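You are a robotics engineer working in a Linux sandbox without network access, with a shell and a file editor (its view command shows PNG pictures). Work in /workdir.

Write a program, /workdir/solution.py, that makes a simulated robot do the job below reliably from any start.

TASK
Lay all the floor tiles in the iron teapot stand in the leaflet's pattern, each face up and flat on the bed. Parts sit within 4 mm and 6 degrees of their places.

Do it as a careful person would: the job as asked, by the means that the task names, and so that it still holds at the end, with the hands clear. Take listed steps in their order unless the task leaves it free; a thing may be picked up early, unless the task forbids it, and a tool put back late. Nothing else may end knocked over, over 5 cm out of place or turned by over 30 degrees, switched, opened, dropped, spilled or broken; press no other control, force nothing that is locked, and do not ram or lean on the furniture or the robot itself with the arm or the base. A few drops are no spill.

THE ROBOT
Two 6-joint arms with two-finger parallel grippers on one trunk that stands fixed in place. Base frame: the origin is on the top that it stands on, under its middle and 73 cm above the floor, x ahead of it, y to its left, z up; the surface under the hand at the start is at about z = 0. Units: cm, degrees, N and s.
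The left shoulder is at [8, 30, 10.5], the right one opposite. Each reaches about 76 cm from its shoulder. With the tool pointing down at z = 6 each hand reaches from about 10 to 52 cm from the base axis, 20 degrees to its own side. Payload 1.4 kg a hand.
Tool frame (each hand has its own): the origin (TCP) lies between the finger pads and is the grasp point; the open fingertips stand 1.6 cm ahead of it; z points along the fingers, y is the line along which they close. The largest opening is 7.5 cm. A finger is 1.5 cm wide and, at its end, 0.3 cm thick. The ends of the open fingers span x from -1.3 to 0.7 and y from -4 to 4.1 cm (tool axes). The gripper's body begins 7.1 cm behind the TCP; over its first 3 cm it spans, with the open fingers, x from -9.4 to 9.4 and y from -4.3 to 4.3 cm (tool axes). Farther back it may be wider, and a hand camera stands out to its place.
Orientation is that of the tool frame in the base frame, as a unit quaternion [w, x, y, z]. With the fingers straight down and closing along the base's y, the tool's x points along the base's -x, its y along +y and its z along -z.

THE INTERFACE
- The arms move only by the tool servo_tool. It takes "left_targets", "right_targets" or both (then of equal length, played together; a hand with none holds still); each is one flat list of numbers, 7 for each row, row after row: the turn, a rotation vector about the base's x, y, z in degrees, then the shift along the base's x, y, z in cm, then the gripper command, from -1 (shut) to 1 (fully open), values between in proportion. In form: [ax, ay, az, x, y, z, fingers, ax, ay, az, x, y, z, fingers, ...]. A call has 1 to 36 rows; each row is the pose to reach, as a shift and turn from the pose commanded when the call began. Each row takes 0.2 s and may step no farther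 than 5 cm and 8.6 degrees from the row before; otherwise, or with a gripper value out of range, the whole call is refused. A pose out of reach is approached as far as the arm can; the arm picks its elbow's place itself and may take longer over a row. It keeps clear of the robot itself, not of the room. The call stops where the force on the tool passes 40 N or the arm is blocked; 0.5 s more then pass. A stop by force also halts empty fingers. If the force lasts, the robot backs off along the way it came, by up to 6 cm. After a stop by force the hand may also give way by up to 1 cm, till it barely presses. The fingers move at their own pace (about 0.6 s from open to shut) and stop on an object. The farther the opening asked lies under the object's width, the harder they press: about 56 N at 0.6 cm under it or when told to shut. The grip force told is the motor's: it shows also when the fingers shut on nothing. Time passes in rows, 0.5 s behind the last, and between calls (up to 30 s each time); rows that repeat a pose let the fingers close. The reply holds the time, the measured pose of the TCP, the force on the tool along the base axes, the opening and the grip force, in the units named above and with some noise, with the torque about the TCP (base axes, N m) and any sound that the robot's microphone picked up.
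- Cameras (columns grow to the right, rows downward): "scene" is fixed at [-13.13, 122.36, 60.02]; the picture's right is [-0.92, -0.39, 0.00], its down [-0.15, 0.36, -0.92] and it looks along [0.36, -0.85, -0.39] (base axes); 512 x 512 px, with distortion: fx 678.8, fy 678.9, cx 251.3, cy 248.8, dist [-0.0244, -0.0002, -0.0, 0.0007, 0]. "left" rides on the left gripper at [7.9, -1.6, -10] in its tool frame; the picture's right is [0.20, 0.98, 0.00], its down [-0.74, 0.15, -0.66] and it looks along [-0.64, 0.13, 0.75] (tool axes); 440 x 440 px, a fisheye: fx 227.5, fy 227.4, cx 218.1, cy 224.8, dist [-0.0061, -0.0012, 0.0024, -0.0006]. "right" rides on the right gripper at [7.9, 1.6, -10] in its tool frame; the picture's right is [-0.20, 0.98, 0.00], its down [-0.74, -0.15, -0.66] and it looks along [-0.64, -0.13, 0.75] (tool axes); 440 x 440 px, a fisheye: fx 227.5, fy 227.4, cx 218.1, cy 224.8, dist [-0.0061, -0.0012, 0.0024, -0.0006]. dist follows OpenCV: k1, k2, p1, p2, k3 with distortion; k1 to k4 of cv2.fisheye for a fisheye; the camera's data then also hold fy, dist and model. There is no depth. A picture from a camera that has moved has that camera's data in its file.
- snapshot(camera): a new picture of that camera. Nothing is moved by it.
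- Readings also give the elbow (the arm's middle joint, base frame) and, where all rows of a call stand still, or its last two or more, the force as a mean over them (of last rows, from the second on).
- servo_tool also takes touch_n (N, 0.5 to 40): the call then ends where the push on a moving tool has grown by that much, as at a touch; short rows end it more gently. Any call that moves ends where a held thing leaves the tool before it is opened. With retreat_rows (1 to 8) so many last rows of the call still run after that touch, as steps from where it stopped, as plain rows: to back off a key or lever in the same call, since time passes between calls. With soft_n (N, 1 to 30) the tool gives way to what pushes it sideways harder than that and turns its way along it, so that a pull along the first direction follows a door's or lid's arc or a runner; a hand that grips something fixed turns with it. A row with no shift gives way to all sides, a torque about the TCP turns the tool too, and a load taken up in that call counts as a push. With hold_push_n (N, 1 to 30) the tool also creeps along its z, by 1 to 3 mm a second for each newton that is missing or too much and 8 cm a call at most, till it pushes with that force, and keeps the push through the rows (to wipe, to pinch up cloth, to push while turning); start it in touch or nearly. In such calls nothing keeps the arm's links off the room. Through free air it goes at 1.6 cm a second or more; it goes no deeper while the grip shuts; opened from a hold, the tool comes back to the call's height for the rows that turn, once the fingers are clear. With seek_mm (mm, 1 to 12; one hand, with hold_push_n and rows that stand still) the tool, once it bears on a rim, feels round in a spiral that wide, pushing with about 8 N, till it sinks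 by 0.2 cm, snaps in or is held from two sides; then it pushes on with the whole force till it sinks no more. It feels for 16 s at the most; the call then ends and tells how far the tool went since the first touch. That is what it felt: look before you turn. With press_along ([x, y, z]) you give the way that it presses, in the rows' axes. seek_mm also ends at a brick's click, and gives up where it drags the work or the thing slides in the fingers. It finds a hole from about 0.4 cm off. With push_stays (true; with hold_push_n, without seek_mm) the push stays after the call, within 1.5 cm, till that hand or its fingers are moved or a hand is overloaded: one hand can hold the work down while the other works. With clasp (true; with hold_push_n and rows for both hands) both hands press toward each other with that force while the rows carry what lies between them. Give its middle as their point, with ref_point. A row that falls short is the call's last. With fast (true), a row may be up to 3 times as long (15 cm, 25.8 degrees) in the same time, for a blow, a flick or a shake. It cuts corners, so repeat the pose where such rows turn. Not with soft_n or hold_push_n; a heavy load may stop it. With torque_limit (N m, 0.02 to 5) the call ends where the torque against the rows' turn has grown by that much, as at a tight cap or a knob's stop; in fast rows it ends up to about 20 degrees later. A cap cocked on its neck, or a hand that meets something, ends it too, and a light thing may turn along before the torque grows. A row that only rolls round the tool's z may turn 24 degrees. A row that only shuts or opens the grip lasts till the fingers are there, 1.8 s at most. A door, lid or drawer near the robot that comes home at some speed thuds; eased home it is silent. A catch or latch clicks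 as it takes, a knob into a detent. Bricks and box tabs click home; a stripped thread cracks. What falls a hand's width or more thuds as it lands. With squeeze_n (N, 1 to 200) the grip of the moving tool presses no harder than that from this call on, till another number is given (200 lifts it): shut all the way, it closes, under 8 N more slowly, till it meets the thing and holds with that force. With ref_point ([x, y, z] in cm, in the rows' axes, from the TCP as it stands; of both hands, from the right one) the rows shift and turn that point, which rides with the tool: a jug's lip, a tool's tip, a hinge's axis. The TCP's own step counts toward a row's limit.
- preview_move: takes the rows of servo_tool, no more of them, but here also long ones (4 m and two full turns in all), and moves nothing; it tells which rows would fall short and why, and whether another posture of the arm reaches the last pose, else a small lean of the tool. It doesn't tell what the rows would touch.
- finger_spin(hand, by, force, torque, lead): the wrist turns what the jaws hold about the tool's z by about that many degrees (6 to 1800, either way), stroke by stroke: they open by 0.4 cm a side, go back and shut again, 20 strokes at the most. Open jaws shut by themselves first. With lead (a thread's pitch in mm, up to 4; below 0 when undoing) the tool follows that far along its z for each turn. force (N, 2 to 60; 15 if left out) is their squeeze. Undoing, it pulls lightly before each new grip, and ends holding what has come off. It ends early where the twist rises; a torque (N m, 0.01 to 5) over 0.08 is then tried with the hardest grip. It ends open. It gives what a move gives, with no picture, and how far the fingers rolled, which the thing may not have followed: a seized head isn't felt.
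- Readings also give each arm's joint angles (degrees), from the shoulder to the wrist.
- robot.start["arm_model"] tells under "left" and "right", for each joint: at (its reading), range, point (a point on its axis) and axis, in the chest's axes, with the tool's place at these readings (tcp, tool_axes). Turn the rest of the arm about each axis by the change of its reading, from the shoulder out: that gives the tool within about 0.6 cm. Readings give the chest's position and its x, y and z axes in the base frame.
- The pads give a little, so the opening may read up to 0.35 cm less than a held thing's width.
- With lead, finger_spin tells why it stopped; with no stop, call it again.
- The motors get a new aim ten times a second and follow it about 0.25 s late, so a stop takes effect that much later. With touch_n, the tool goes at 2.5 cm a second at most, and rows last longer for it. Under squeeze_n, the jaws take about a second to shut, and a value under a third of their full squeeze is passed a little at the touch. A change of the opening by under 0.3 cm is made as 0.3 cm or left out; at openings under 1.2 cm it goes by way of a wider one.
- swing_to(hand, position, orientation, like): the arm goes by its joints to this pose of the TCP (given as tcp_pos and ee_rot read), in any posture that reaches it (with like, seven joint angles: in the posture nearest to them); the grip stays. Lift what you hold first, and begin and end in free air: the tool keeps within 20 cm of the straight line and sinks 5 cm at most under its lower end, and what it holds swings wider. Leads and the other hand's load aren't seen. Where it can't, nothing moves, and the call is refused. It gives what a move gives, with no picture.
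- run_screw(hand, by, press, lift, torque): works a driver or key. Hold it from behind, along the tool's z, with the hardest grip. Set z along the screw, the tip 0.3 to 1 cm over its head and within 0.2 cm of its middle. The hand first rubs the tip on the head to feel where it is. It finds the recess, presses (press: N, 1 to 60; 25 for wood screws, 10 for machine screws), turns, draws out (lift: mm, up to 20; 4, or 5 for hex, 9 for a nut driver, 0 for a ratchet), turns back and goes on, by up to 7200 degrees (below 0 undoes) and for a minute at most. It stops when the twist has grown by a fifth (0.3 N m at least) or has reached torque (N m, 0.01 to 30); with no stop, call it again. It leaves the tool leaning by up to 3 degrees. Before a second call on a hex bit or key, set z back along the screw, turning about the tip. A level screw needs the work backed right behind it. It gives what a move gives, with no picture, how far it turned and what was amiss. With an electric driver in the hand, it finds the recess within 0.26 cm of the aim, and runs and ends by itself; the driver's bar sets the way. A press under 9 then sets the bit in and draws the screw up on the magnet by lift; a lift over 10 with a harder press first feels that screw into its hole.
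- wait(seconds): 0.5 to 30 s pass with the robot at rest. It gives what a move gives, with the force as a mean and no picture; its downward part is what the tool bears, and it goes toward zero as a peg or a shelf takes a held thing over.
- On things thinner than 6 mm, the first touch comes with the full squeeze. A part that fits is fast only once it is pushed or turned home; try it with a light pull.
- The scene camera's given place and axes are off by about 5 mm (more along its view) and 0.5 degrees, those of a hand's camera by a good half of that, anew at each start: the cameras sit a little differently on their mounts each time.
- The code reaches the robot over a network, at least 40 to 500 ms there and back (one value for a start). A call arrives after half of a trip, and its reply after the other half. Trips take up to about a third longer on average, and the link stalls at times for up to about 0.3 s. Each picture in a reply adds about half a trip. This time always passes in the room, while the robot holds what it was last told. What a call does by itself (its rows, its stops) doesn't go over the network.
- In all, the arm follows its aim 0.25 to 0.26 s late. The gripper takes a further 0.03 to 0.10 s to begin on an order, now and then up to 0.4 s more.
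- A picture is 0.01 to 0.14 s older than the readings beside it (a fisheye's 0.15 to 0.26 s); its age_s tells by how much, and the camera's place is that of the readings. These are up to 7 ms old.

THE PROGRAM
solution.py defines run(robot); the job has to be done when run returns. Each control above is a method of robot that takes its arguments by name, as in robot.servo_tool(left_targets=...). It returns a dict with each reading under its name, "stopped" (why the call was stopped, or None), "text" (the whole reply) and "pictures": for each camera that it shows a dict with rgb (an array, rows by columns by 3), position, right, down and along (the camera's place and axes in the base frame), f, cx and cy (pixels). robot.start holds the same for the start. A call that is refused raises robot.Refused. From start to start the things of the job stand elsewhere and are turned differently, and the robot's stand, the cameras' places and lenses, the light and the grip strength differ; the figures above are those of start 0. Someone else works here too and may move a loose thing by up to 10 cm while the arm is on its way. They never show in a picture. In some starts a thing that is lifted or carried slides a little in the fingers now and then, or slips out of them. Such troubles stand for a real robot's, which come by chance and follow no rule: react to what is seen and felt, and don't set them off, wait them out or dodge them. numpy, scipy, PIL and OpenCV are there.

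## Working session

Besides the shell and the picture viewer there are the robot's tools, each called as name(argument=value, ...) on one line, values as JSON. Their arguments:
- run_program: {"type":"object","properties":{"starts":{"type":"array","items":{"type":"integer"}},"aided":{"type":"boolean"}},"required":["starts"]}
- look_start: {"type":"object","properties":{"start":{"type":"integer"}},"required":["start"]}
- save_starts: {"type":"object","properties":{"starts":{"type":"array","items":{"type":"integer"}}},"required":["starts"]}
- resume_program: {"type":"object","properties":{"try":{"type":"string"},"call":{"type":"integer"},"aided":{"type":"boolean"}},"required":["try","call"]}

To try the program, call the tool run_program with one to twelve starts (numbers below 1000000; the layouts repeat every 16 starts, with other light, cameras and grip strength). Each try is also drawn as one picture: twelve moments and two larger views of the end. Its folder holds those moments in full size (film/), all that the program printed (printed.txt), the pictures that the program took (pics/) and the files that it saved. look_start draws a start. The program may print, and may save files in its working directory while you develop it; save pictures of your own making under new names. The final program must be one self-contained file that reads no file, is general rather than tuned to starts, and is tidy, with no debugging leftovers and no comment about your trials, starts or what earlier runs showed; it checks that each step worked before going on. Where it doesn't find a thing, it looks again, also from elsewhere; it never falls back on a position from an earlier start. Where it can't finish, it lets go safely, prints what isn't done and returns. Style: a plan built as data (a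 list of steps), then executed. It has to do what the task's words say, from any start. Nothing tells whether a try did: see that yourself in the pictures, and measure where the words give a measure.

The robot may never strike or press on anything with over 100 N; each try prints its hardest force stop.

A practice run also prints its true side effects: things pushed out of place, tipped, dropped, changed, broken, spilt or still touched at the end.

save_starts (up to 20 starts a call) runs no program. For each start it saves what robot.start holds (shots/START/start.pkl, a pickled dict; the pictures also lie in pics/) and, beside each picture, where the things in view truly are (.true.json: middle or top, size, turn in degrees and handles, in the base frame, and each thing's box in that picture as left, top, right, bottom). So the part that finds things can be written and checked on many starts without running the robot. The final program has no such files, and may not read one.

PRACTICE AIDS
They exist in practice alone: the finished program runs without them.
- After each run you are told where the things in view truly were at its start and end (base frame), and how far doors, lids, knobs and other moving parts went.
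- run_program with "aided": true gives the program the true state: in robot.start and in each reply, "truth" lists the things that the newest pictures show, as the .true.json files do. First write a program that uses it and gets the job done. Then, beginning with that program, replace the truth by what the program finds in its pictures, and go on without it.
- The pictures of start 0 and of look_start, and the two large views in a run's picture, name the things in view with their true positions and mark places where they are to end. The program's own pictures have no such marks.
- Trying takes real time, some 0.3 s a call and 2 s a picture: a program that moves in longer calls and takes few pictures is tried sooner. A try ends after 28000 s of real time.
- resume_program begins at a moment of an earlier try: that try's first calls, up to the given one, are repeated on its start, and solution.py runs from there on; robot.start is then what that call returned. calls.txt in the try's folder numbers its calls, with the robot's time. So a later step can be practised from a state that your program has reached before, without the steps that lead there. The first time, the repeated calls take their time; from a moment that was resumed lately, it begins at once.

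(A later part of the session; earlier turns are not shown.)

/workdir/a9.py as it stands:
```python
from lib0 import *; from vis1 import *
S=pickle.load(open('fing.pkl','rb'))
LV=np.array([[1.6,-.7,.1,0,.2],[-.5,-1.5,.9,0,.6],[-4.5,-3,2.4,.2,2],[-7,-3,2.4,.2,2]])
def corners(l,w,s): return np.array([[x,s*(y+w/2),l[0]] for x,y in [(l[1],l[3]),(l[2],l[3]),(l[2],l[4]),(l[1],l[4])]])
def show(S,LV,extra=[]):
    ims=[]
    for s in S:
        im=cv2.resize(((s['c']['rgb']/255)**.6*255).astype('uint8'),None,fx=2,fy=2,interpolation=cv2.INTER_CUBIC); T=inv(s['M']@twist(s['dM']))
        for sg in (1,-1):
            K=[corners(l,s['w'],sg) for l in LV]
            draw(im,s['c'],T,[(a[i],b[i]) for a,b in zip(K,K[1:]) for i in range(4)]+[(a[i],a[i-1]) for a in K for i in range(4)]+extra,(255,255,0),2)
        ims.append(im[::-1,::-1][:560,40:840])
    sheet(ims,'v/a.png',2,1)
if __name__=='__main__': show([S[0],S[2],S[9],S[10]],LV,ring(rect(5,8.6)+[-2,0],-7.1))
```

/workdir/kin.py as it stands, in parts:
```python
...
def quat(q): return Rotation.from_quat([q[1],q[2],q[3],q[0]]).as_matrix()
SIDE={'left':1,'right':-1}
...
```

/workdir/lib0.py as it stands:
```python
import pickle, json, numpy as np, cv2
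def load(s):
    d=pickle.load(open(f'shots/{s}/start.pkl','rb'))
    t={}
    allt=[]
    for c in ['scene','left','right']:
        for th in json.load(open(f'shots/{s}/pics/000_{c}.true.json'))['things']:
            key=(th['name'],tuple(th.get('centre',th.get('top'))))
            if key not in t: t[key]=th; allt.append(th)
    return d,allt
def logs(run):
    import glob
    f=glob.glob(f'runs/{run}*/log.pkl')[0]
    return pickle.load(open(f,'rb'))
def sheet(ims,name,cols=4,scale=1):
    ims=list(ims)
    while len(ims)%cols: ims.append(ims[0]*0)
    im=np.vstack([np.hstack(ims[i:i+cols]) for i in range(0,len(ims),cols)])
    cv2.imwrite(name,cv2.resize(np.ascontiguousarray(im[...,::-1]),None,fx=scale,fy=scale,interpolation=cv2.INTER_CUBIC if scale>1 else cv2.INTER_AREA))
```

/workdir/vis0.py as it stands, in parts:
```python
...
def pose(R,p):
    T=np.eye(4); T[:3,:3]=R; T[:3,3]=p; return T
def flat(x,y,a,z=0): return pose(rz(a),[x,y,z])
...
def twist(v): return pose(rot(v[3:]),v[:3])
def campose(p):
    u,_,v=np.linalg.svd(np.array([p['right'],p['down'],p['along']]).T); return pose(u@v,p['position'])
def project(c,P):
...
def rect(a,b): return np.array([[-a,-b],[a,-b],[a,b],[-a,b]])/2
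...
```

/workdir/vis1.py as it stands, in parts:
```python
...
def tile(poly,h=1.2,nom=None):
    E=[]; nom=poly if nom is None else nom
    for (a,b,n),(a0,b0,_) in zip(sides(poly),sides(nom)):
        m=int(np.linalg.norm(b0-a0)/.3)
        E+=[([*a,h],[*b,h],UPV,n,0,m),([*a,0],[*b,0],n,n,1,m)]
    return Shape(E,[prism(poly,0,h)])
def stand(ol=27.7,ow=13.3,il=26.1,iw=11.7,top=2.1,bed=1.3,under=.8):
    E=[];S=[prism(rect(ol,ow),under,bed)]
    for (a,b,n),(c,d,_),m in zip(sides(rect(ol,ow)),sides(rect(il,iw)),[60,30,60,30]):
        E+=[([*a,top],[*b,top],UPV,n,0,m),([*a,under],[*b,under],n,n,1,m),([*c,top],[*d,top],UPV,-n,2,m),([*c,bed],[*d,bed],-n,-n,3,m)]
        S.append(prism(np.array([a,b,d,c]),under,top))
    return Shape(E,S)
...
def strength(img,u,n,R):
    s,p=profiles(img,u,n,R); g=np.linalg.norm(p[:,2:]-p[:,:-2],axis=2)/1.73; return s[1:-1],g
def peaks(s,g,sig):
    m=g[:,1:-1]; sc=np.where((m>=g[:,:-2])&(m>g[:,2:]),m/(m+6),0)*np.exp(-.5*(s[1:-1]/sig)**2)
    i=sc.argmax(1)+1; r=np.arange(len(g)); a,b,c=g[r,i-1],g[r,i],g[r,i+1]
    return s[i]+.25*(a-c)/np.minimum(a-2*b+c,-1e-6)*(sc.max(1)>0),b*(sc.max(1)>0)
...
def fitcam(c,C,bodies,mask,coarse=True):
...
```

```bash
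cd /workdir; cat > a10.py <<'E'
from a9 import *
from scipy.optimize import least_squares
def rays(c,u):
    x=(u-[c['cx'],c['cy']])/[c['f'],c['fy']]; r=np.linalg.norm(x,axis=-1)+1e-9; t=r.copy(); k=c['dist']
    for _ in range(4): t2=t*t; t=r/(1+t2*(k[0]+t2*(k[1]+t2*(k[2]+t2*k[3]))))
    return np.concatenate([x*(np.sin(t)/r)[...,None],np.cos(t)[...,None]],-1)
for s in S:
    g=s['c']['rgb'].mean(2).astype('float32'); lo=cv2.erode(g,np.ones((7,7))); hi=cv2.dilate(g,np.ones((7,7)))
    bg=np.median(g[60:140,150:300]); m=(g<bg*.72).astype('uint8'); m=cv2.morphologyEx(m,cv2.MORPH_CLOSE,np.ones((5,5)))
    n,lab=cv2.connectedComponents(m); m=(lab==lab[425,220]).astype('uint8')
    u=max(cv2.findContours(m,cv2.RETR_EXTERNAL,cv2.CHAIN_APPROX_NONE)[0],key=len)[:,0].astype(float)
    t=ndimage.gaussian_filter1d(u,2,axis=0,order=1,mode='wrap'); t/=np.linalg.norm(t,axis=1)[:,None]+1e-9; nn=np.c_[t[:,1],-t[:,0]]
    off,mag=peaks(*strength(s['c']['rgb'].astype('float32'),u,nn,3),3); u=u+off[:,None]*nn
    M=s['M']@twist(s['dM']); d=rays(s['c'],u); dt=d@M[:3,:3].T; z=M[2,3]+dt[:,2]*(M[0,3]+3)/np.maximum(-dt[:,0],1e-3)
    ok=(z>-3.2)&(mag>8); s['xy']=d[ok,:2]/d[ok,2:]; s['wt']=np.where(z[ok]>3,2,1)
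def sd(xy,V):
    e=ConvexHull(V[:,:2]/V[:,2:]).equations; return (xy@e[:,:2].T+e[:,2]).max(1)
def unpack(x):
    zt,xa,xb,yi,yo, z1,xb1,yo1, z2,xa2,xb2,yi2,yo2=x[:13]; f=(z1-zt)/(z2-zt)
    return np.array([[zt,xa,xb,yi,yo],[z1,xa+(xa2-xa)*f,xb+(xb2-xb)*f+xb1,yi+(yi2-yi)*f,yo1],[z2,xa2,xb2,yi2,yo2],[-7.3,xa2-.2,xb2+.1,yi2,yo2]])
x0=np.r_[1.6,-.6,.25,0,.2, -.7,0,.5, -6.5,-3,2.4,.1,1.7,np.zeros(12)]
pr=np.r_[.02,.3,.3,.05,.1, 1,.02,.3, 1,1,1,.2,.5,np.full(12,.04)]
def res(x):
    LV=unpack(x); out=[]
    for i,s in enumerate(S):
        T=inv(s['M']@twist(s['dM']+np.r_[x[13+i//3*3:][:3],0,0,0])); d=[]
        for sg in (1,-1):
            K=[app(T,corners(l,s['w'],sg)) for l in LV]; d+=[sd(s['xy'],np.vstack([a,b])) for a,b in zip(K,K[1:])]
        out.append(np.min(d,0)*227*s['wt'])
    return np.r_[np.concatenate(out),(x-x0)/pr]
r=least_squares(res,x0,loss='soft_l1',f_scale=1); r=least_squares(res,r.x,loss='cauchy',f_scale=1)
print(unpack(r.x),r.x[13:].reshape(4,3),np.median(abs(r.fun)))
for i,s in enumerate(S): s['dM']=s['dM']+np.r_[r.x[13+i//3*3:][:3],0,0,0]
show([S[0],S[2],S[9],S[10]],unpack(r.x))
E
python3 a10.py; python3 -c "
from lib0 import *
for s in [17,16,18]:
    d,t=load(s); print(s,d['left_tcp_pos'],d['right_tcp_pos'],[(th['name'][:2],*th['centre'][:2],th['yaw']) for th in t])
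"
```

```text
[[ 1.23  -0.472  0.708 -0.051  0.185]
 [-1.465 -2.788  0.771  0.039  0.638]
 [-5.539 -6.288  0.749  0.176  2.347]
 [-7.3   -6.488  0.849  0.176  2.347]] [[ 0.045 -0.067  0.134]
 [-0.038  0.06  -0.001]
 [ 0.036 -0.028  0.119]
 [-0.044  0.061 -0.006]] 0.4200523819036857
17 [39.76, 29.37, 11.71] [39.76, -29.8, 12.4] [('ir', 40.9, 14.4, -136.0), ('lo', 48.9, 8.6, -137.0), ('lo', 27.3, 36.8, -121.0), ('sh', 65.1, 36.1, -56.0), ('sh', 21.9, -3.5, -79.0), ('sm', 72.3, 30.3, -126.0), ('sm', 33.2, 25.6, -105.0), ('sm', 17.5, -13.8, 56.0), ('sm', 26.8, 17.6, 92.0), ('la', 78.7, 28.0, 67.0), ('la', 50.2, 46.0, 17.0), ('la', 11.7, -10.1, -126.0), ('la', 8.4, 4.6, 46.0), ('fl', 38.6, 54.4, -155.0), ('fl', 22.7, -18.4, 152.0), ('fl', 59.5, 58.0, -26.0)]
16 [39.78, 29.4, 11.43] [39.73, -29.44, 12.19] [('ir', 32.5, 5.0, -90.0), ('lo', 47.0, 3.3, -95.0), ('lo', 22.8, 4.3, 91.0), ('sh', 42.1, 31.9, 90.0), ('sh', 15.3, -22.4, -167.0), ('sm', 34.4, 34.1, -115.0), ('sm', 37.7, 45.8, -105.0), ('sm', 46.8, -23.1, -51.0), ('sm', 30.0, -33.7, 24.0), ('la', 48.4, 37.7, 133.0), ('la', 20.6, 42.1, 152.0), ('la', 45.4, -14.9, 143.0), ('la', 33.2, -23.1, 99.0), ('fl', 13.1, 8.7, -108.0), ('fl', 14.0, -6.2, -127.0), ('fl', 46.4, 49.3, -11.0)]
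18 [39.81, 29.49, 11.15] [39.87, -29.52, 12.14] [('ir', 42.0, 17.2, -134.0), ('lo', 55.2, 15.5, -135.0), ('lo', 32.0, 22.4, 44.0), ('sh', 44.2, 40.3, -42.0), ('sh', 28.7, -21.6, -156.0), ('sm', 59.3, 37.5, 122.0), ('sm', 79.0, 23.8, 122.0), ('sm', 18.0, -21.3, 29.0), ('la', 49.4, 60.0, 17.0), ('la', 34.0, 47.0, 15.0), ('la', 18.3, 25.6, 147.0), ('la', 0.1, 15.1, 72.0), ('fl', 77.4, 42.2, 115.0), ('fl', 22.6, -5.1, -62.0), ('fl', 70.2, 35.7, 119.0), ('ti', 63.9, -0.7, -131.0)]
```

View /workdir/v/a.png

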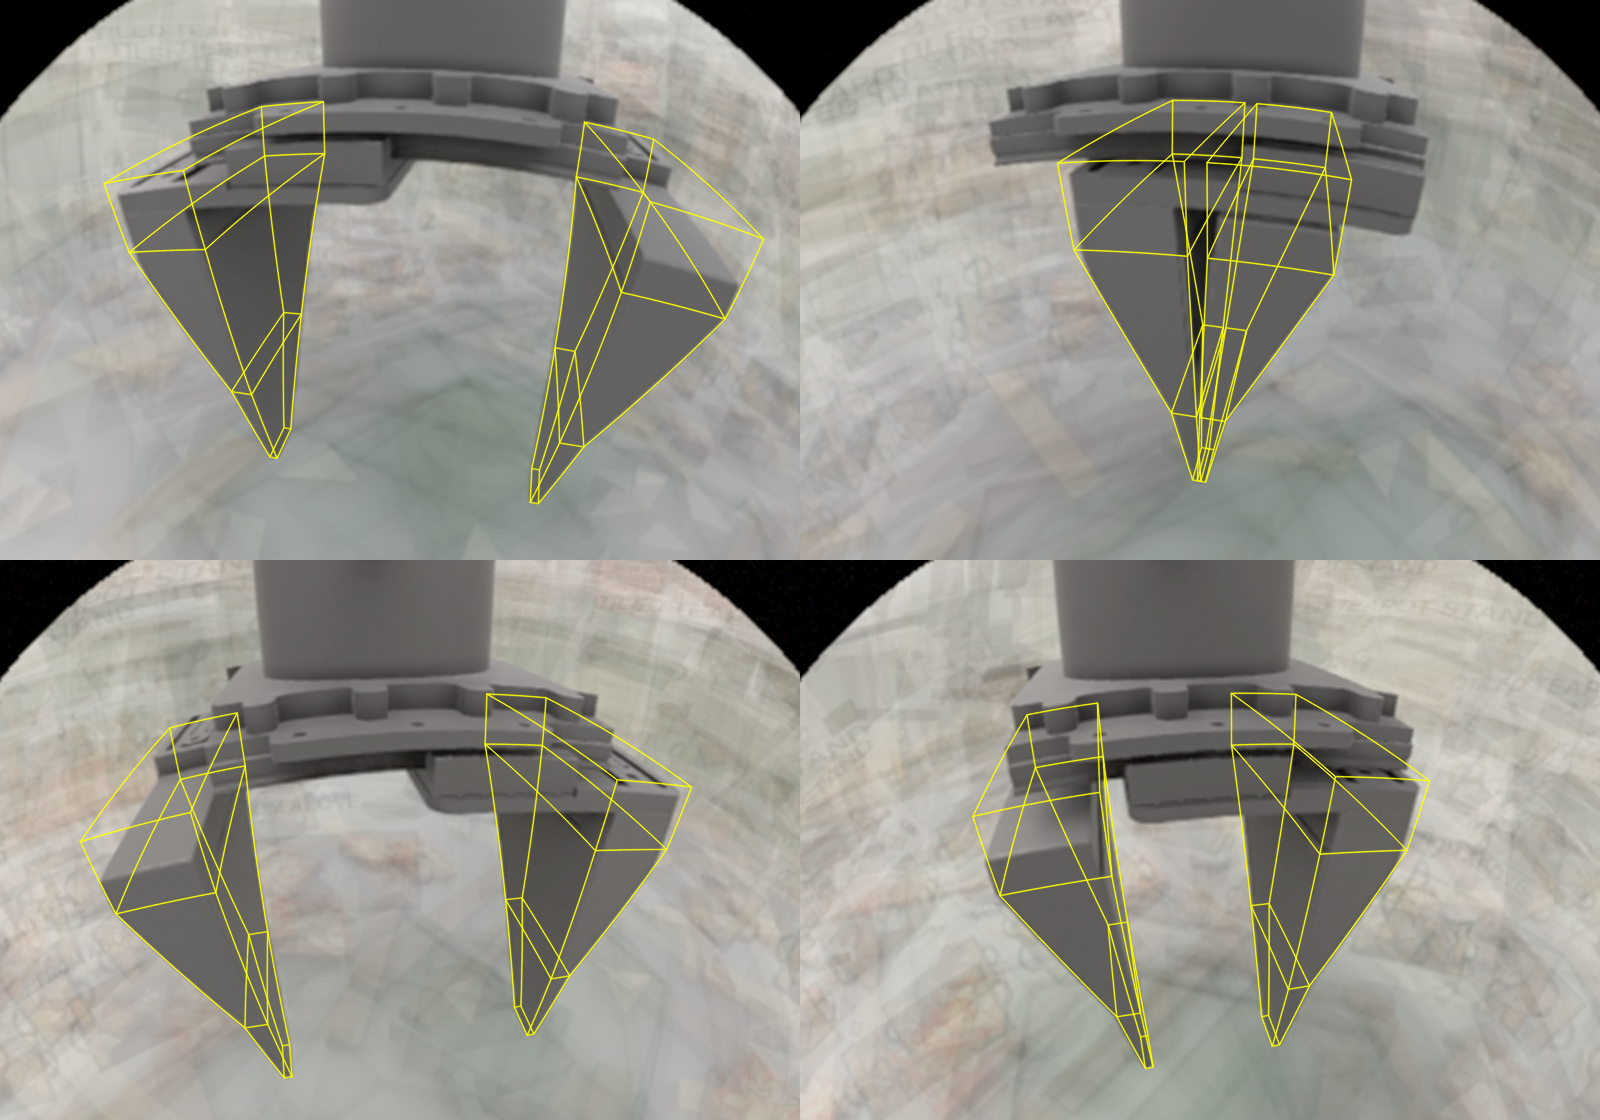

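```bash
cd /workdir
cat > a11.py <<'E'
from lib0 import *; from vis1 import *; import os
from a9 import corners
LV=np.array([[1.23,-.47,.71,-.05,.19],[-1.47,-2.79,.77,.04,.64],[-5.54,-6.29,.75,.18,2.35],[-7.3,-6.5,.85,.18,2.35]])
out=[]
for st in sorted(map(int,os.listdir('shots'))):
    d,tr=load(st); tr=[t for t in tr if 'leaf' not in t['name']]; kinds=[t['name'].split()[0] for t in tr]
    bodies=[(stand(27.65,13.25,26.1,11.7,2.06,1.42,.95) if k=='iron' else tile(POLY[k]),flat(*t['centre'][:2],t['yaw']*D)) for k,t in zip(kinds,tr)]
    for h in SIDE:
        c=d['pictures'][h]; C=campose(c); T=inv(C)@pose(quat(d[h+'_ee_rot']),d[h+'_tcp_pos'])
        m=np.zeros((440,440),'uint8'); cv2.circle(m,(218,225),228,1,-1); m[305:]=0; m[:3]=0; m[:,:3]=m[:,-3:]=0
        for sg in (1,-1): cv2.fillConvexPoly(m,cv2.convexHull(project(c,app(T,np.vstack([corners(l,7.5,sg) for l in LV]))).astype(np.int32)),0)
        m=cv2.erode(m,np.ones((9,9)))>0
        try: C,o=fitcam(c,C,bodies,m)
        except Exception as e: continue
        if (o['w']*(abs(o['res'])<.7)).sum()/(o['w'].sum()+1e-9)<.65: continue
        def col(P):
            u=np.round(project(c,app(inv(C),P))).astype(int).clip(0,439); return np.log(c['rgb'][u[:,1],u[:,0]][m[u[:,1],u[:,0]]]+8.)
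        for k,(sh,T) in zip(kinds,bodies):
            poly=POLY.get(k,rect(26,11)); rng=np.random.default_rng(0)
            w=rng.dirichlet(np.ones(len(poly))*.7,200)@poly*.85; a=col(app(T,np.c_[w,np.full(200,1.2)]))
            r=col(app(T,(sh.P+sh.N2*2.5)[sh.K==1]*[1,1,0]))
            if len(a)>100 and len(r)>10:
                f=a-np.median(r,0); out.append((k,st,h,np.c_[f.mean(1),f[:,0]-f[:,2],f[:,1]-(f[:,0]+f[:,2])/2],np.median(r,0)))
pickle.dump(out,open('col.pkl','wb'))
E
export OMP_NUM_THREADS=1; python3 a11.py 2>&1 | tail -3; python3 -c "
import pickle,numpy as np
np.set_printoptions(precision=2,suppress=True,linewidth=200)
o=pickle.load(open('col.pkl','rb'))
print('lum | warm(R-B) | green: pct 2,20,50,80,98')
for k in ['iron','long','short','small','large','red','blue']:
    G=[x[3] for x in o if x[0]==k or (x[0]=='flower' and k==('red' if x[3][:,1].mean()>.3 else 'blue'))]; A=np.vstack(G)
    print(k,len(G),*np.percentile(A,[2,20,50,80,98],axis=0).T)
    if k in('red','blue'):
        print('  dark',*np.percentile(np.vstack([g[g[:,0]<np.percentile(g[:,0],20)] for g in G]),[2,20,50,80,98],axis=0).T)
        print('  light',*np.percentile(np.vstack([g[g[:,0]>np.percentile(g[:,0],70)] for g in G]),[2,20,50,80,98],axis=0).T)
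f=np.array([x[4] for x in o]); print('table',*np.percentile(np.c_[np.exp(f.mean(1))-8,f[:,0]-f[:,2],f[:,1]-(f[:,0]+f[:,2])/2],[0,2,20,50,80,98,100],axis=0).T)
"
```

```text
lum | warm(R-B) | green: pct 2,20,50,80,98
iron 25 [-0.24 -0.14 -0.08 -0.01  0.1 ] [-0.1  -0.04 -0.02 -0.    0.02] [0.1  0.11 0.12 0.13 0.14]
long 45 [-0.58 -0.5  -0.43 -0.28 -0.11] [0.29 0.44 0.49 0.52 0.56] [-0.15 -0.1  -0.09 -0.08 -0.06]
short 26 [0.07 0.13 0.17 0.19 0.23] [0.23 0.53 0.6  0.63 0.66] [0.09 0.11 0.12 0.13 0.16]
small 40 [0.13 0.28 0.39 0.44 0.49] [-0.09 -0.01  0.11  0.16  0.18] [-0.03  0.    0.02  0.03  0.05]
large 65 [-0.83 -0.73 -0.68 -0.61 -0.5 ] [-0.04 -0.01  0.    0.02  0.05] [-0.07 -0.05 -0.04 -0.03 -0.01]
red 20 [-0.37 -0.16  0.1   0.21  0.26] [0.33 0.54 0.63 0.77 0.96] [-0.19 -0.01  0.08  0.11  0.14]
  dark [-0.43 -0.34 -0.29 -0.22 -0.09] [0.69 0.78 0.84 0.91 1.04] [-0.21 -0.17 -0.1  -0.02  0.09]
  light [0.1  0.18 0.21 0.24 0.28] [0.31 0.49 0.55 0.61 0.65] [0.04 0.08 0.1  0.12 0.16]
blue 12 [-0.19  0.02  0.19  0.42  0.54] [-0.43 -0.13 -0.01  0.09  0.32] [-0.03 -0.01  0.01  0.02  0.05]
  dark [-0.34 -0.15 -0.09  0.01  0.15] [-0.49 -0.39 -0.26 -0.13  0.61] [-0.09 -0.01  0.    0.01  0.02]
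  light [0.04 0.07 0.43 0.47 0.56] [-0.06 -0.    0.06  0.11  0.17] [-0.03  0.    0.02  0.03  0.04]
table [ 83.96  90.75 119.31 141.93 173.67 226.08 243.25] [-0.17 -0.14 -0.06  0.    0.08  0.17  0.22] [-0.02 -0.01  0.    0.01  0.02  0.06  0.08]
```

```bash
cd /workdir; mkdir -p src
python3 -c "
from lib0 import *; from vis1 import *
def tri3(obs):
    A=0;b=0
    for s,u in obs:
        c=load(s)[0]['pictures']['scene']; C=campose(c); d=C[:3,:3]@[(u[0]/1.5-c['cx'])/c['f'],(u[1]/1.5-c['cy'])/c['f'],1]; d/=np.linalg.norm(d); P=np.eye(3)-np.outer(d,d); A=A+P; b=b+P@C[:3,3]
    return np.linalg.solve(A,b)
print(tri3([(9,(143,375)),(10,(475,480)),(7,(278,282)),(13,(325,520))]),tri3([(9,(0,60)),(10,(672,100)),(7,(190,42)),(13,(415,42))]))
print('leaflet s13',tri3([(3,(285,972-768)),(13,(162,199))]))
for s in [0,2,9,11,12]: print([t for t in load(s)[1] if 'leaf' in t['name']][0]['centre'],end='')
c=load(2)[0]['pictures']['scene']; C=inv(flat(63.9,-.7,-131*D))@campose(c)
for u,x in [((783,227),-21),((975,176),21),((915,404),-21),((826,381),-21)]:
    d=C[:3,:3]@[((u[0]-768)/1.5-c['cx'])/c['f'],(u[1]/1.5-c['cy'])/c['f'],1]; print(C[:3,3]+d*(x-C[0,3])/d[0], C[:3,3]+d*((26.5 if u[1]<300 else 0)-C[2,3])/d[2])
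"
cat > src/10_geometry.py <<'E'
"""Lays the fifteen floor tiles in the iron teapot stand, in the leaflet's pattern and order.

The hands first look over the table. Every picture is matched with models of the tiles and the
stand, and one Kalman filter keeps both their places and the errors of the arms. Tiles out of
reach are fetched. Each tile is then pinched by its upper edge, measured in the fingers, lowered
into its place and checked there.

Lengths are in cm, angles in radians, poses are 4 x 4 matrices.
"""
from dataclasses import dataclass, field
from itertools import product

import cv2
import numpy as np
from numpy.linalg import inv, norm, solve
from scipy import ndimage
from scipy.spatial import ConvexHull
from scipy.spatial.transform import Rotation

# ------------------------------------------------------------------------------------ geometry

DEG = np.pi / 180
X, Y, Z = np.eye(3)


def pose(rotation, position):
    result = np.eye(4)
    result[:3, :3], result[:3, 3] = rotation, position
    return result


def shift(vector):
    return pose(np.eye(3), vector)


def turn(vector):
    return pose(cv2.Rodrigues(np.array(vector, float))[0], 0)


def twist(six):
    """The pose made of a shift and a rotation vector."""
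    return shift(six[:3]) @ turn(six[3:])


def untwist(frame):
    return np.concatenate([frame[:3, 3], Rotation.from_matrix(frame[:3, :3]).as_rotvec()])


def level(x, y, yaw, z=0.0):
    return shift([x, y, z]) @ turn(yaw * Z)


def flatten(frame):
    """x, y and yaw of a pose that is about level."""
    yaw = np.arctan2(frame[1, 0] - frame[0, 1], frame[0, 0] + frame[1, 1])
    return np.array([frame[0, 3], frame[1, 3], yaw])


def tilt_of(frame):
    return np.arccos(np.clip(frame[2, 2], -1, 1))


def apply(frame, points):
    return points @ frame[:3, :3].T + frame[:3, 3]


def unit(vectors):
    return vectors / (norm(vectors, axis=-1, keepdims=True) + 1e-12)


def wrap(angle, period=2 * np.pi):
    return (angle + period / 2) % period - period / 2


def apart(a, b):
    """The distance between two poses as seen from above."""
    return norm(a[:2, 3] - b[:2, 3])


def slope(function, size, step=1e-4):
    """The Jacobian of a function at zero."""
    base = function(np.zeros(size))
    return np.array([function(step * e) - base for e in np.eye(size)]).T / step


def rectangle(length, width):
    return np.array([[-1, -1], [1, -1], [1, 1], [-1, 1]]) * [length / 2, width / 2]


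def triangle(base):
    return np.array([[-2, -1], [2, -1], [0, 1]]) * base / 4


def raised(outline, *heights):
    return np.vstack([np.c_[outline, np.full(len(outline), z)] for z in heights])


def sides(outline):
    """The ends and the outward normal of each side of an outline."""
    for a, b in zip(outline, np.roll(outline, -1, 0)):
        yield a, b, np.cross(unit(np.r_[b - a, 0]), Z)


def faces(corners):
    """The planes that bound the convex solid with these corners."""
    return np.unique(ConvexHull(corners).equations.round(5), axis=0)


def outside(planes, points):
    """How far, at least, each point lies outside a convex solid."""
    return (points @ planes[:, :-1].T + planes[:, -1]).max(-1)


def gap(first, second):
    """How far, at least, two convex outlines are apart; below zero where they overlap."""
    def beyond(a, b):
        normals = unit(np.roll(a, -1, 0) - a) @ [[0, -1], [1, 0]]
        return ((b @ normals.T).min(0) - (a * normals).sum(1)).max()
    return max(beyond(first, second), beyond(second, first))


def hides(planes, eye, points, margin):
    """Which of the points a convex solid, grown by the margin, hides from the eye."""
    rate = (points - eye) @ planes[:, :3].T + 1e-9
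    when = (margin - planes[:, :3] @ eye - planes[:, 3]) / rate
    enters = np.where(rate < 0, when, 0).max(1, initial=0)
    return enters < np.where(rate > 0, when, 1).min(1, initial=0.997)


E
cat > src/30_arm.py <<'E'
# ------------------------------------------------------------------------------------ the arms

# The hand's frame lies between the fingertips. With the fingers down its z is up and its x points
# away from the camera; the fingers close along its y.
TCP_TO_HAND = shift([0.12, 0, 1.23]) @ turn(np.pi * Y)
WRIST_TO_HAND = shift([4.4, 0, 16.6]) @ TCP_TO_HAND
SHOULDER_OUT, UPPER_ARM, FOREARM, FOREARM_BEND, WRIST = 2.0, 26.4, 25.224, 13.76 * DEG, 7.41
JOINT_LOW = np.array([-145, -85, 24, -86, 5, -115]) * DEG
JOINT_HIGH = np.array([170, 115, 170, 86, 175, 115]) * DEG
STICTION = np.array([0.35, 1.05, 0.85, 0.55, 0.6, 0.75]) * DEG  # how far a joint trails its aim
OPEN = 7.5
# Cuts through a finger: height, least and greatest x, inner and outer y beyond half the opening.
FINGER = [(0.0, -0.59, 0.59, -0.05, 0.19), (2.7, -0.65, 2.91, 0.04, 0.64),
          (6.77, -0.63, 6.41, 0.18, 2.35), (8.5, -0.73, 6.6, 0.18, 2.35)]


class Trouble(Exception):
    """A step did not go as planned."""


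def finger_cuts(opening, side):
    return np.array([[[x, side * (y + opening / 2), z] for x, y in product((x0, x1), (y0, y1))]
                     for z, x0, x1, y0, y1 in FINGER])


class Arm:
    """One arm as its motors know it: kinematics, readings and the pose last commanded."""

    def __init__(self, robot, name, side):
        self.robot, self.name, self.side = robot, name, side
        self.base = np.array([6.0, 30.0 * side, 10.49])
        self.read(robot.start)
        self.aim = self.hand(self.joints)
        self.grip = OPEN
        self.mount = inv(self.aim) @ camera_pose(robot.start["pictures"][name])

    def links(self, q):
        """The frames of the shoulder, the elbow, the two wrist joints and the hand."""
        shoulder = (shift(self.base) @ turn(-self.side * q[0] * Z) @ shift(SHOULDER_OUT * X)
                    @ turn(q[1] * Y))
        elbow = shoulder @ shift(UPPER_ARM * Z) @ turn((q[2] - FOREARM_BEND) * Y)
        pitch = elbow @ shift(FOREARM * Z) @ turn((q[3] + FOREARM_BEND) * Y)
        wrist = pitch @ shift(WRIST * Z)
        hand = (wrist @ turn(self.side * (np.pi / 2 - q[4]) * X) @ turn(-self.side * q[5] * Z)
                @ WRIST_TO_HAND)
        return np.array([shoulder, elbow, pitch, wrist, hand])

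    def hand(self, q):
        return self.links(q)[-1]

    def solve(self, hand):
        """The joint angles for a pose of the hand; NaN where it is out of reach."""
        wrist = hand @ inv(WRIST_TO_HAND)
        x, y, z = wrist[:3, 3] - self.base
        heading = np.arctan2(y, x)
        local = turn(-heading * Z) @ wrist
        pitch = np.arctan2(local[0, 2], local[2, 2]) % (2 * np.pi)
        out, up = np.hypot(x, y) - SHOULDER_OUT - WRIST * np.sin(pitch), z - WRIST * np.cos(pitch)
        cosine = (out ** 2 + up ** 2 - UPPER_ARM ** 2 - FOREARM ** 2) / (2 * UPPER_ARM * FOREARM)
        if abs(cosine) > 1:
            return np.full(6, np.nan)
        bend = np.arccos(cosine)
        lift = np.arctan2(out, up) - np.arctan2(FOREARM * np.sin(bend), UPPER_ARM + FOREARM * cosine)
        return np.array([-self.side * heading, lift, bend + FOREARM_BEND,
                         pitch - lift - bend - FOREARM_BEND,
                         np.pi / 2 + self.side * np.arcsin(np.clip(local[1, 2], -1, 1)),
                         -self.side * np.arctan2(local[1, 0], local[1, 1])])

    def read(self, reply):
        """Takes the joint angles from a reply, refined by its finer reading of the position."""
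        q = np.delete(reply[f"{self.name}_joint angles"], 2) * DEG

        def tcp(change):
            return (self.hand(q + change) @ inv(TCP_TO_HAND))[:3, 3]
        rates = slope(tcp, 6)
        miss = reply[f"{self.name}_tcp_pos"] - tcp(0)
        self.joints = q + rates.T @ solve(rates @ rates.T + 400 * np.eye(3), miss)
        self.opening = reply[f"{self.name}_gripper_width"]

    def drive(self):
        """Which way each joint is being driven, from -1 to 1."""
        return np.clip(np.nan_to_num(self.solve(self.aim) - self.joints) / STICTION, -1, 1) ** 3

    def play(self, hands, **options):
        """Plays poses of the hand as rows of servo_tool."""
        for first in range(0, len(hands), 36):
            start, rows = self.aim @ inv(TCP_TO_HAND), []
            for hand in hands[first:first + 36]:
                tcp = hand @ inv(TCP_TO_HAND)
                rows += [*untwist(tcp @ inv(start))[3:] / DEG, *(tcp - start)[:3, 3],
                         2 * self.grip / OPEN - 1]
            targets = {f"{self.name}_targets": [float(value) for value in rows]}
            try:
                reply = self.robot.servo_tool(**targets, **options)
            except self.robot.Refused as refusal:
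                raise Trouble(f"the {self.name} arm refused to move: {refusal}") from refusal
            self.read(reply)
            self.aim, reached = hand, self.hand(self.joints)
            if reply["stopped"] or norm((reached - hand)[:3, 3]) > 4:
                self.aim = reached
                raise Trouble(f"the {self.name} arm stopped: {reply['stopped'] or 'it fell short'}")

    def rock(self, q, swings=14, size=1.5):
        """Rocks the joints about q, less and less, so that they don't stick short of it."""
        pattern = STICTION * [1, 1, -1, 1, 1, 1]
        ends = [q + pattern * part * (-1) ** n for n, part in enumerate(np.linspace(size, 0.6, swings))]
        self.play([self.hand(end) for end in [q, *np.repeat(ends, 2, axis=0), q]])
        self.aim = self.aim @ twist(0.8 * untwist(inv(self.aim) @ self.hand(self.joints)))

    def set_fingers(self, opening, **options):
        self.grip = float(np.clip(opening, 0, OPEN))
        self.play([self.aim] * 2, **options)


E
cat > dev_survey.py <<'E'
def camera_pose(picture):
    left, _, right = np.linalg.svd(np.array([picture[axis] for axis in ("right", "down", "along")]).T)
    return pose(left @ right, picture["position"])
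def run(robot):
    robot=Logged(robot)
    try:
        arms=[Arm(robot,'left',1),Arm(robot,'right',-1)]
        def go(a,heading,r,z,tilt,roll=0,lean=0):
            q=a.solve(level(*a.base[:2],heading*DEG*a.side)@shift([r,0,z])@turn(-tilt*DEG*Y)); q[5]=roll*DEG; q[4]+=lean*DEG; q0=a.solve(a.aim)
            for n in range(1,200):
                P=[a.hand(x) for x in np.linspace(q0,q,n+1)]; S=np.array([untwist(inv(u)@v) for u,v in zip(P,P[1:])])
                if norm(S[:,:3],axis=1).max()<4 and norm(S[:,3:],axis=1).max()<8*DEG: break
            a.play(P[1:]+P[-1:])
        for a in arms:
            go(a,-a.joints[0]/DEG,17,14,0)
            for h in [120,72,24,-24,-72,-120]: go(a,h,17,14,0); robot.snapshot(camera=a.name)
            for h in [-100,-60,-20,20,60,100]: go(a,h,26,28,35); robot.snapshot(camera=a.name)
            for h,roll,lean in [(20,-100,15),(0,100,15),(-40,100,-15),(-40,-100,-15)]: go(a,h,19,12,0,roll,lean); robot.snapshot(camera=a.name)
            go(a,70,17,14,0)
        robot.snapshot(camera='scene')
    finally: robot.save()
E
cat > dev_log.py <<'E'
import pickle, time
class Logged:
    def __init__(s,r): s.r=r; s.start=r.start; s.Refused=r.Refused; s.log=[('start',{},r.start,None)]; s.n=0
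    def __getattr__(s,name):
        def f(**kw):
            s.n+=1; rep=getattr(s.r,name)(**kw); s.log.append((name,kw,rep,None)); s.last=rep; return rep
        return f
    def save(s): pickle.dump(s.log,open('log.pkl','wb'))
E
cat src/10_geometry.py src/30_arm.py dev_log.py dev_survey.py > solution.py
```

```text
[-1.197 -0.019 10.474] [-15.858  -0.447  54.549]
leaflet s13 [ 74.992 -11.48   27.482]
[62.0, 6.7, 13.3][63.9, -0.7, 13.3][61.9, -20.9, 13.3][61.8, -18.0, 13.3][58.1, -13.3, 13.3][-21.      8.967  27.87 ] [-17.933  13.153  26.5  ]
[21.     5.18  26.988] [22.765  6.562 26.5  ]
[-21.     -9.659   0.912] [-19.958  -8.545   0.   ]
[-21.      9.75    0.681] [-20.224  10.818   0.   ]
```

run_program(starts=[2,7,10,12,13], aided=true)

```text
start 2: the program ran to its end; ended at 109 s after 69 calls; force stops 0; side effects: none; picture: runs/008_start2/film.png
truly, at the start (base frame, cm): iron teapot stand middle [42.0, 17.2, 1.1], turned -134.0 degrees; long border tile middle [55.2, 15.5, 0.6], turned -135.0 degrees; long border tile middle [32.0, 22.4, 0.6], turned 44.0 degrees; short border tile middle [44.2, 40.3, 0.6], turned -42.0 degrees; short border tile middle [28.7, -21.6, 0.6], turned -156.0 degrees; small triangle tile middle [59.3, 37.5, 0.6], turned 122.0 degrees; small triangle tile middle [79.0, 23.8, 0.6], turned 122.0 degrees; small triangle tile middle [18.0, -21.3, 0.6], turned 29.0 degrees; small triangle tile middle [17.2, 1.6, 0.6], turned -150.0 degrees; large triangle tile middle [49.4, 60.0, 0.6], turned 17.0 degrees; large triangle tile middle [34.0, 47.0, 0.6], turned 15.0 degrees; large triangle tile middle [18.3, 25.6, 0.6], turned 147.0 degrees; flower tile middle [77.4, 42.2, 0.6], turned 115.0 degrees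; flower tile middle [22.6, -5.1, 0.6], turned -62.0 degrees; flower tile middle [70.2, 35.7, 0.6], turned 119.0 degrees; tile leaflet middle [63.9, -0.7, 13.3], turned -131.0 degrees
truly, at the end (base frame, cm): iron teapot stand middle [42.0, 17.2, 1.1], turned -134.0 degrees; long border tile middle [55.2, 15.5, 0.6], turned -135.0 degrees; long border tile middle [32.0, 22.4, 0.6], turned 44.0 degrees; short border tile middle [44.2, 40.3, 0.6], turned -42.0 degrees; short border tile middle [28.7, -21.6, 0.6], turned -156.0 degrees; small triangle tile middle [59.3, 37.5, 0.6], turned 122.0 degrees; small triangle tile middle [79.0, 23.8, 0.6], turned 122.0 degrees; small triangle tile middle [18.0, -21.3, 0.6], turned 29.0 degrees; small triangle tile middle [17.2, 1.6, 0.6], turned -150.0 degrees; large triangle tile middle [49.4, 60.0, 0.6], turned 17.0 degrees; large triangle tile middle [34.0, 47.0, 0.6], turned 15.0 degrees; large triangle tile middle [18.3, 25.6, 0.6], turned 147.0 degrees; large triangle tile middle [0.1, 15.1, 0.6], turned 72.0 degrees; flower tile middle [77.4, 42.2, 0.6], turned 115.0 degrees; flower tile middle [22.6, -5.1, 0.6], turned -62.0 degrees; flower tile middle [70.2, 35.7, 0.6], turned 119.0 degrees

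start 7: the program crashed; ended at 44 s after 26 calls; force stops 1, the hardest at 40 N; side effects: none; picture: runs/008_start7/film.png
truly, at the start (base frame, cm): iron teapot stand middle [39.9, -22.7, 1.1], turned -45.0 degrees; long border tile middle [45.3, -13.7, 0.6], turned -41.0 degrees; long border tile middle [37.1, -35.7, 0.6], turned -53.0 degrees; short border tile middle [10.4, -9.8, 0.6], turned 53.0 degrees; short border tile middle [60.4, -43.1, 0.6], turned -80.0 degrees; small triangle tile middle [30.1, -0.4, 0.6], turned 14.0 degrees; small triangle tile middle [19.0, -14.3, 0.6], turned 106.0 degrees; small triangle tile middle [55.0, -56.2, 0.6], turned 56.0 degrees; small triangle tile middle [35.3, -50.9, 0.6], turned 94.0 degrees; large triangle tile middle [32.2, 12.5, 0.6], turned 150.0 degrees; large triangle tile middle [23.1, -35.3, 0.6], turned -76.0 degrees; large triangle tile middle [48.2, -49.4, 0.6], turned 0.0 degrees; large triangle tile middle [45.8, -63.1, 0.6], turned 39.0 degrees; flower tile middle [23.9, -8.7, 0.6], turned -152.0 degrees; flower tile middle [69.8, -35.5, 0.6], turned -157.0 degrees; flower tile middle [12.0, 3.0, 0.6], turned 154.0 degrees
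truly, at the end (base frame, cm): iron teapot stand middle [39.9, -22.7, 1.1], turned -45.0 degrees; long border tile middle [45.3, -13.7, 0.6], turned -41.0 degrees; long border tile middle [37.1, -35.7, 0.6], turned -53.0 degrees; short border tile middle [10.4, -9.8, 0.6], turned 53.0 degrees; short border tile middle [60.4, -43.1, 0.6], turned -80.0 degrees; small triangle tile middle [30.1, -0.4, 0.6], turned 14.0 degrees; small triangle tile middle [19.0, -14.3, 0.6], turned 106.0 degrees; small triangle tile middle [55.0, -56.2, 0.6], turned 56.0 degrees; small triangle tile middle [35.3, -50.9, 0.6], turned 94.0 degrees; large triangle tile middle [32.2, 12.5, 0.6], turned 150.0 degrees; large triangle tile middle [23.1, -35.3, 0.6], turned -76.0 degrees; large triangle tile middle [48.2, -49.4, 0.6], turned 0.0 degrees; large triangle tile middle [45.8, -63.1, 0.6], turned 39.0 degrees; flower tile middle [23.9, -8.7, 0.6], turned -152.0 degrees; flower tile middle [69.8, -35.5, 0.6], turned -157.0 degrees; flower tile middle [12.0, 3.0, 0.6], turned 154.0 degrees
Traceback (most recent call last):
  File "solution.py", line 269, in run
    for h,roll,lean in [(20,-100,15),(0,100,15),(-40,100,-15),(-40,-100,-15)]: go(a,h,19,12,0,roll,lean); robot.snapshot(camera=a.name)
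                                                                               ~~^^^^^^^^^^^^^^^^^^^^^^^
  File "solution.py", line 264, in go
    a.play(P[1:]+P[-1:])
    ~~~~~~^^^^^^^^^^^^^^
  File "solution.py", line 230, in play
    raise Trouble(f"the {self.name} arm stopped: {reply['stopped'] or 'it fell short'}")
<run_path>.Trouble: the left arm stopped: stopped in row 23 (left hand): the force on the tool passed its limit at 40 N (the readings are from after the stop); the commanded pose is now the measured one

start 10: the program ran to its end; ended at 125 s after 69 calls; force stops 0; side effects: none; picture: runs/008_start10/film.png
truly, at the start (base frame, cm): iron teapot stand middle [31.5, -37.5, 1.1], turned -89.0 degrees; long border tile middle [45.7, -28.5, 0.6], turned 94.0 degrees; long border tile middle [20.2, -39.1, 0.6], turned -87.0 degrees; short border tile middle [12.1, 0.4, 0.6], turned -36.0 degrees; short border tile middle [9.1, -48.2, 0.6], turned 108.0 degrees; small triangle tile middle [15.0, -35.8, 0.6], turned -76.0 degrees; small triangle tile middle [47.2, -11.9, 0.6], turned 63.0 degrees; small triangle tile middle [30.7, -67.9, 0.6], turned 29.0 degrees; small triangle tile middle [29.7, -59.6, 0.6], turned 9.0 degrees; large triangle tile middle [29.1, -11.0, 0.6], turned 65.0 degrees; large triangle tile middle [27.0, 12.4, 0.6], turned -164.0 degrees; large triangle tile middle [52.3, -59.7, 0.6], turned -117.0 degrees; large triangle tile middle [18.6, -64.4, 0.6], turned 60.0 degrees; flower tile middle [8.7, -15.6, 0.6], turned -142.0 degrees; flower tile middle [40.8, -61.8, 0.6], turned 149.0 degrees; flower tile middle [35.4, 6.0, 0.6], turned -72.0 degrees
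truly, at the end (base frame, cm): iron teapot stand middle [31.5, -37.5, 1.1], turned -89.0 degrees; long border tile middle [45.7, -28.5, 0.6], turned 94.0 degrees; long border tile middle [20.2, -39.1, 0.6], turned -87.0 degrees; short border tile middle [12.1, 0.4, 0.6], turned -36.0 degrees; short border tile middle [9.1, -48.2, 0.6], turned 108.0 degrees; small triangle tile middle [15.0, -35.8, 0.6], turned -76.0 degrees; small triangle tile middle [47.2, -11.9, 0.6], turned 63.0 degrees; small triangle tile middle [30.7, -67.9, 0.6], turned 29.0 degrees; small triangle tile middle [29.7, -59.6, 0.6], turned 9.0 degrees; large triangle tile middle [29.1, -11.0, 0.6], turned 65.0 degrees; large triangle tile middle [27.0, 12.4, 0.6], turned -164.0 degrees; large triangle tile middle [52.3, -59.7, 0.6], turned -117.0 degrees; large triangle tile middle [18.6, -64.4, 0.6], turned 60.0 degrees; flower tile middle [8.7, -15.6, 0.6], turned -142.0 degrees; flower tile middle [40.8, -61.8, 0.6], turned 149.0 degrees; flower tile middle [35.4, 6.0, 0.6], turned -72.0 degrees

start 12: the program crashed; ended at 78 s after 46 calls; force stops 0; side effects: none; picture: runs/008_start12/film.png
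truly, at the start (base frame, cm): iron teapot stand middle [33.4, -6.0, 1.1], turned -91.0 degrees; long border tile middle [44.3, -4.6, 0.6], turned -92.0 degrees; long border tile middle [21.5, -12.9, 0.6], turned -87.0 degrees; short border tile middle [31.9, 18.8, 0.6], turned -1.0 degrees; short border tile middle [40.5, -31.2, 0.6], turned -114.0 degrees; small triangle tile middle [14.9, 3.3, 0.6], turned 104.0 degrees; small triangle tile middle [23.0, 37.5, 0.6], turned 3.0 degrees; small triangle tile middle [8.4, -0.6, 0.6], turned 46.0 degrees; large triangle tile middle [51.5, 26.5, 0.6], turned 137.0 degrees; large triangle tile middle [0.0, 20.6, 0.6], turned 116.0 degrees; large triangle tile middle [36.1, -47.3, 0.6], turned -168.0 degrees; large triangle tile middle [32.2, -36.0, 0.6], turned 92.0 degrees; flower tile middle [51.7, 13.5, 0.6], turned 146.0 degrees; flower tile middle [20.9, -30.8, 0.6], turned 111.0 degrees; flower tile middle [36.3, 35.1, 0.6], turned 49.0 degrees; tile leaflet middle [58.1, -13.3, 13.3], turned -88.0 degrees
truly, at the end (base frame, cm): iron teapot stand middle [33.4, -6.0, 1.1], turned -91.0 degrees; long border tile middle [44.3, -4.6, 0.6], turned -92.0 degrees; long border tile middle [21.5, -12.9, 0.6], turned -87.0 degrees; short border tile middle [31.9, 18.8, 0.6], turned -1.0 degrees; short border tile middle [40.5, -31.2, 0.6], turned -114.0 degrees; small triangle tile middle [14.9, 3.3, 0.6], turned 104.0 degrees; small triangle tile middle [23.0, 37.5, 0.6], turned 3.0 degrees; small triangle tile middle [16.0, -16.8, 0.6], turned -100.0 degrees; small triangle tile middle [8.4, -0.6, 0.6], turned 46.0 degrees; large triangle tile middle [51.5, 26.5, 0.6], turned 137.0 degrees; large triangle tile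 middle [0.0, 20.6, 0.6], turned 116.0 degrees; large triangle tile middle [36.1, -47.3, 0.6], turned -168.0 degrees; large triangle tile middle [32.2, -36.0, 0.6], turned 92.0 degrees; flower tile middle [51.7, 13.5, 0.6], turned 146.0 degrees; flower tile middle [20.9, -30.8, 0.6], turned 111.0 degrees; flower tile middle [36.3, 35.1, 0.6], turned 49.0 degrees
Traceback (most recent call last):
  File "solution.py", line 267, in run
    for h in [120,72,24,-24,-72,-120]: go(a,h,17,14,0); robot.snapshot(camera=a.name)
                                       ~~^^^^^^^^^^^^^
  File "solution.py", line 264, in go
    a.play(P[1:]+P[-1:])
    ~~~~~~^^^^^^^^^^^^^^
  File "solution.py", line 230, in play
    raise Trouble(f"the {self.name} arm stopped: {reply['stopped'] or 'it fell short'}")
<run_path>.Trouble: the right arm stopped: stopped in row 8 (right hand): the arm was blocked (forearm on the robot's body); the commanded pose is now the measured one

start 13: the program crashed; ended at 19 s after 12 calls; force stops 0; side effects: none; picture: runs/008_start13/film.png
truly, at the start (base frame, cm): iron teapot stand middle [40.3, -15.6, 1.1], turned -47.0 degrees; long border tile middle [55.5, -8.9, 0.6], turned -45.0 degrees; long border tile middle [31.0, -35.6, 0.6], turned 128.0 degrees; short border tile middle [24.4, 5.3, 0.6], turned 89.0 degrees; short border tile middle [35.9, -26.4, 0.6], turned -48.0 degrees; small triangle tile middle [20.8, 17.4, 0.6], turned 71.0 degrees; small triangle tile middle [37.4, 7.3, 0.6], turned 97.0 degrees; small triangle tile middle [60.1, -32.6, 0.6], turned -159.0 degrees; small triangle tile middle [63.4, -22.8, 0.6], turned 63.0 degrees; large triangle tile middle [6.6, -15.7, 0.6], turned -103.0 degrees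; large triangle tile middle [10.8, 3.2, 0.6], turned 137.0 degrees; large triangle tile middle [41.0, -49.6, 0.6], turned 60.0 degrees; large triangle tile middle [57.3, -46.3, 0.6], turned -42.0 degrees; flower tile middle [20.5, -4.5, 0.6], turned -43.0 degrees; flower tile middle [66.6, -38.7, 0.6], turned -43.0 degrees; flower tile middle [24.0, -18.0, 0.6], turned 21.0 degrees
truly, at the end (base frame, cm): iron teapot stand middle [40.3, -15.6, 1.1], turned -47.0 degrees; long border tile middle [55.5, -8.9, 0.6], turned -45.0 degrees; long border tile middle [31.0, -35.6, 0.6], turned 128.0 degrees; short border tile middle [24.4, 5.3, 0.6], turned 89.0 degrees; short border tile middle [35.9, -26.4, 0.6], turned -48.0 degrees; small triangle tile middle [20.8, 17.4, 0.6], turned 71.0 degrees; small triangle tile middle [37.4, 7.3, 0.6], turned 97.0 degrees; small triangle tile middle [60.1, -32.6, 0.6], turned -159.0 degrees; small triangle tile middle [63.4, -22.8, 0.6], turned 63.0 degrees; large triangle tile middle [6.6, -15.7, 0.6], turned -103.0 degrees; large triangle tile middle [10.8, 3.2, 0.6], turned 137.0 degrees; large triangle tile middle [41.0, -49.6, 0.6], turned 60.0 degrees; large triangle tile middle [57.3, -46.3, 0.6], turned -42.0 degrees; flower tile middle [20.5, -4.5, 0.6], turned -43.0 degrees; flower tile middle [66.6, -38.7, 0.6], turned -43.0 degrees; flower tile middle [24.0, -18.0, 0.6], turned 21.0 degrees
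Traceback (most recent call last):
  File "solution.py", line 267, in run
    for h in [120,72,24,-24,-72,-120]: go(a,h,17,14,0); robot.snapshot(camera=a.name)
                                       ~~^^^^^^^^^^^^^
  File "solution.py", line 264, in go
    a.play(P[1:]+P[-1:])
    ~~~~~~^^^^^^^^^^^^^^
  File "solution.py", line 230, in play
    raise Trouble(f"the {self.name} arm stopped: {reply['stopped'] or 'it fell short'}")
<run_path>.Trouble: the left arm stopped: it fell short
```

```bash
cd /workdir
python3 -c "
from lib0 import *
for s in [7,12,13]:
    L=logs(f'008_start{s}')
    for n,k,r,c in [L[-3],L[-1]]:
        h=list(k)[0].split('_')[0]; print(s,h,r[h+'_tcp_pos'],r[h+'_joint angles'],r[h+'_wrist_force'],r[h+'_elbow'],len(k[h+'_targets'])//7,[l for l in r['text'].split('\n') if not l.startswith(('left_','right_','chest','t:','left j','right j'))])
ims=[r['pictures']['left']['rgb'][::-1,::-1] for n,k,r,c in logs('008_start7') if n=='snapshot']
sheet(ims,'v/a.png',6,.55)
"; ls runs/008_start7/film | tail -4
```

```text
7 left [4.44, 54.22, 29.32] [-94.0, -17.5, 0.0, 82.8, 79.3, 93.5, 15.1] [1.2, 1.7, 3.0] [6.41, 24.1, 35.72] 7 []
7 left [21.84, 51.25, 24.16] [-28.9, -10.5, 0.0, 95.5, 80.8, 116.7, -62.6] [0.0, -1.8, 1.1] [3.6, 28.59, 36.5] 25 ['stops so far: 1, the hardest at 40 N', 'stopped in row 23 (left hand): the force on the tool passed its limit at 40 N (the readings are from after the stop); the commanded pose is now the measured one']
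12 right [10.96, -14.14, 15.09] [72.2, -12.7, 0.0, 110.1, 83.2, 89.6, -0.1] [-1.0, -2.5, -1.5] [4.8, -33.61, 36.28] 8 []
12 right [2.06, -13.96, 15.11] [103.8, -12.6, 0.0, 110.0, 83.5, 90.1, 0.3] [12.6, 1.7, -0.6] [6.9, -33.61, 36.32] 8 ['the right forearm leant on something, up to 45 N', 'hardest press of base, trunk or arm so far: 43 N', 'stops so far: 1', "stopped in row 8 (right hand): the arm was blocked (forearm on the robot's body); the commanded pose is now the measured one"]
13 left [11.17, 14.02, 15.12] [71.7, -12.6, 0.0, 109.9, 83.0, 89.5, -0.4] [-0.4, 2.8, -2.0] [4.83, 33.59, 36.32] 8 []
13 left [1.4, 14.11, 15.2] [105.6, -12.7, 0.0, 109.9, 83.6, 89.5, 0.0] [9.2, 0.1, -2.3] [7.01, 33.7, 36.3] 8 ["left hand out of reach, approached as far as the arm can: row 6 (row 6: the arm would meet the robot's body; short by 1.3 cm and 4.0 degrees)", 'the left forearm leant on something, up to 16 N']
08_35s.png
09_44s.png
10_44s.png
11_44s.png
```

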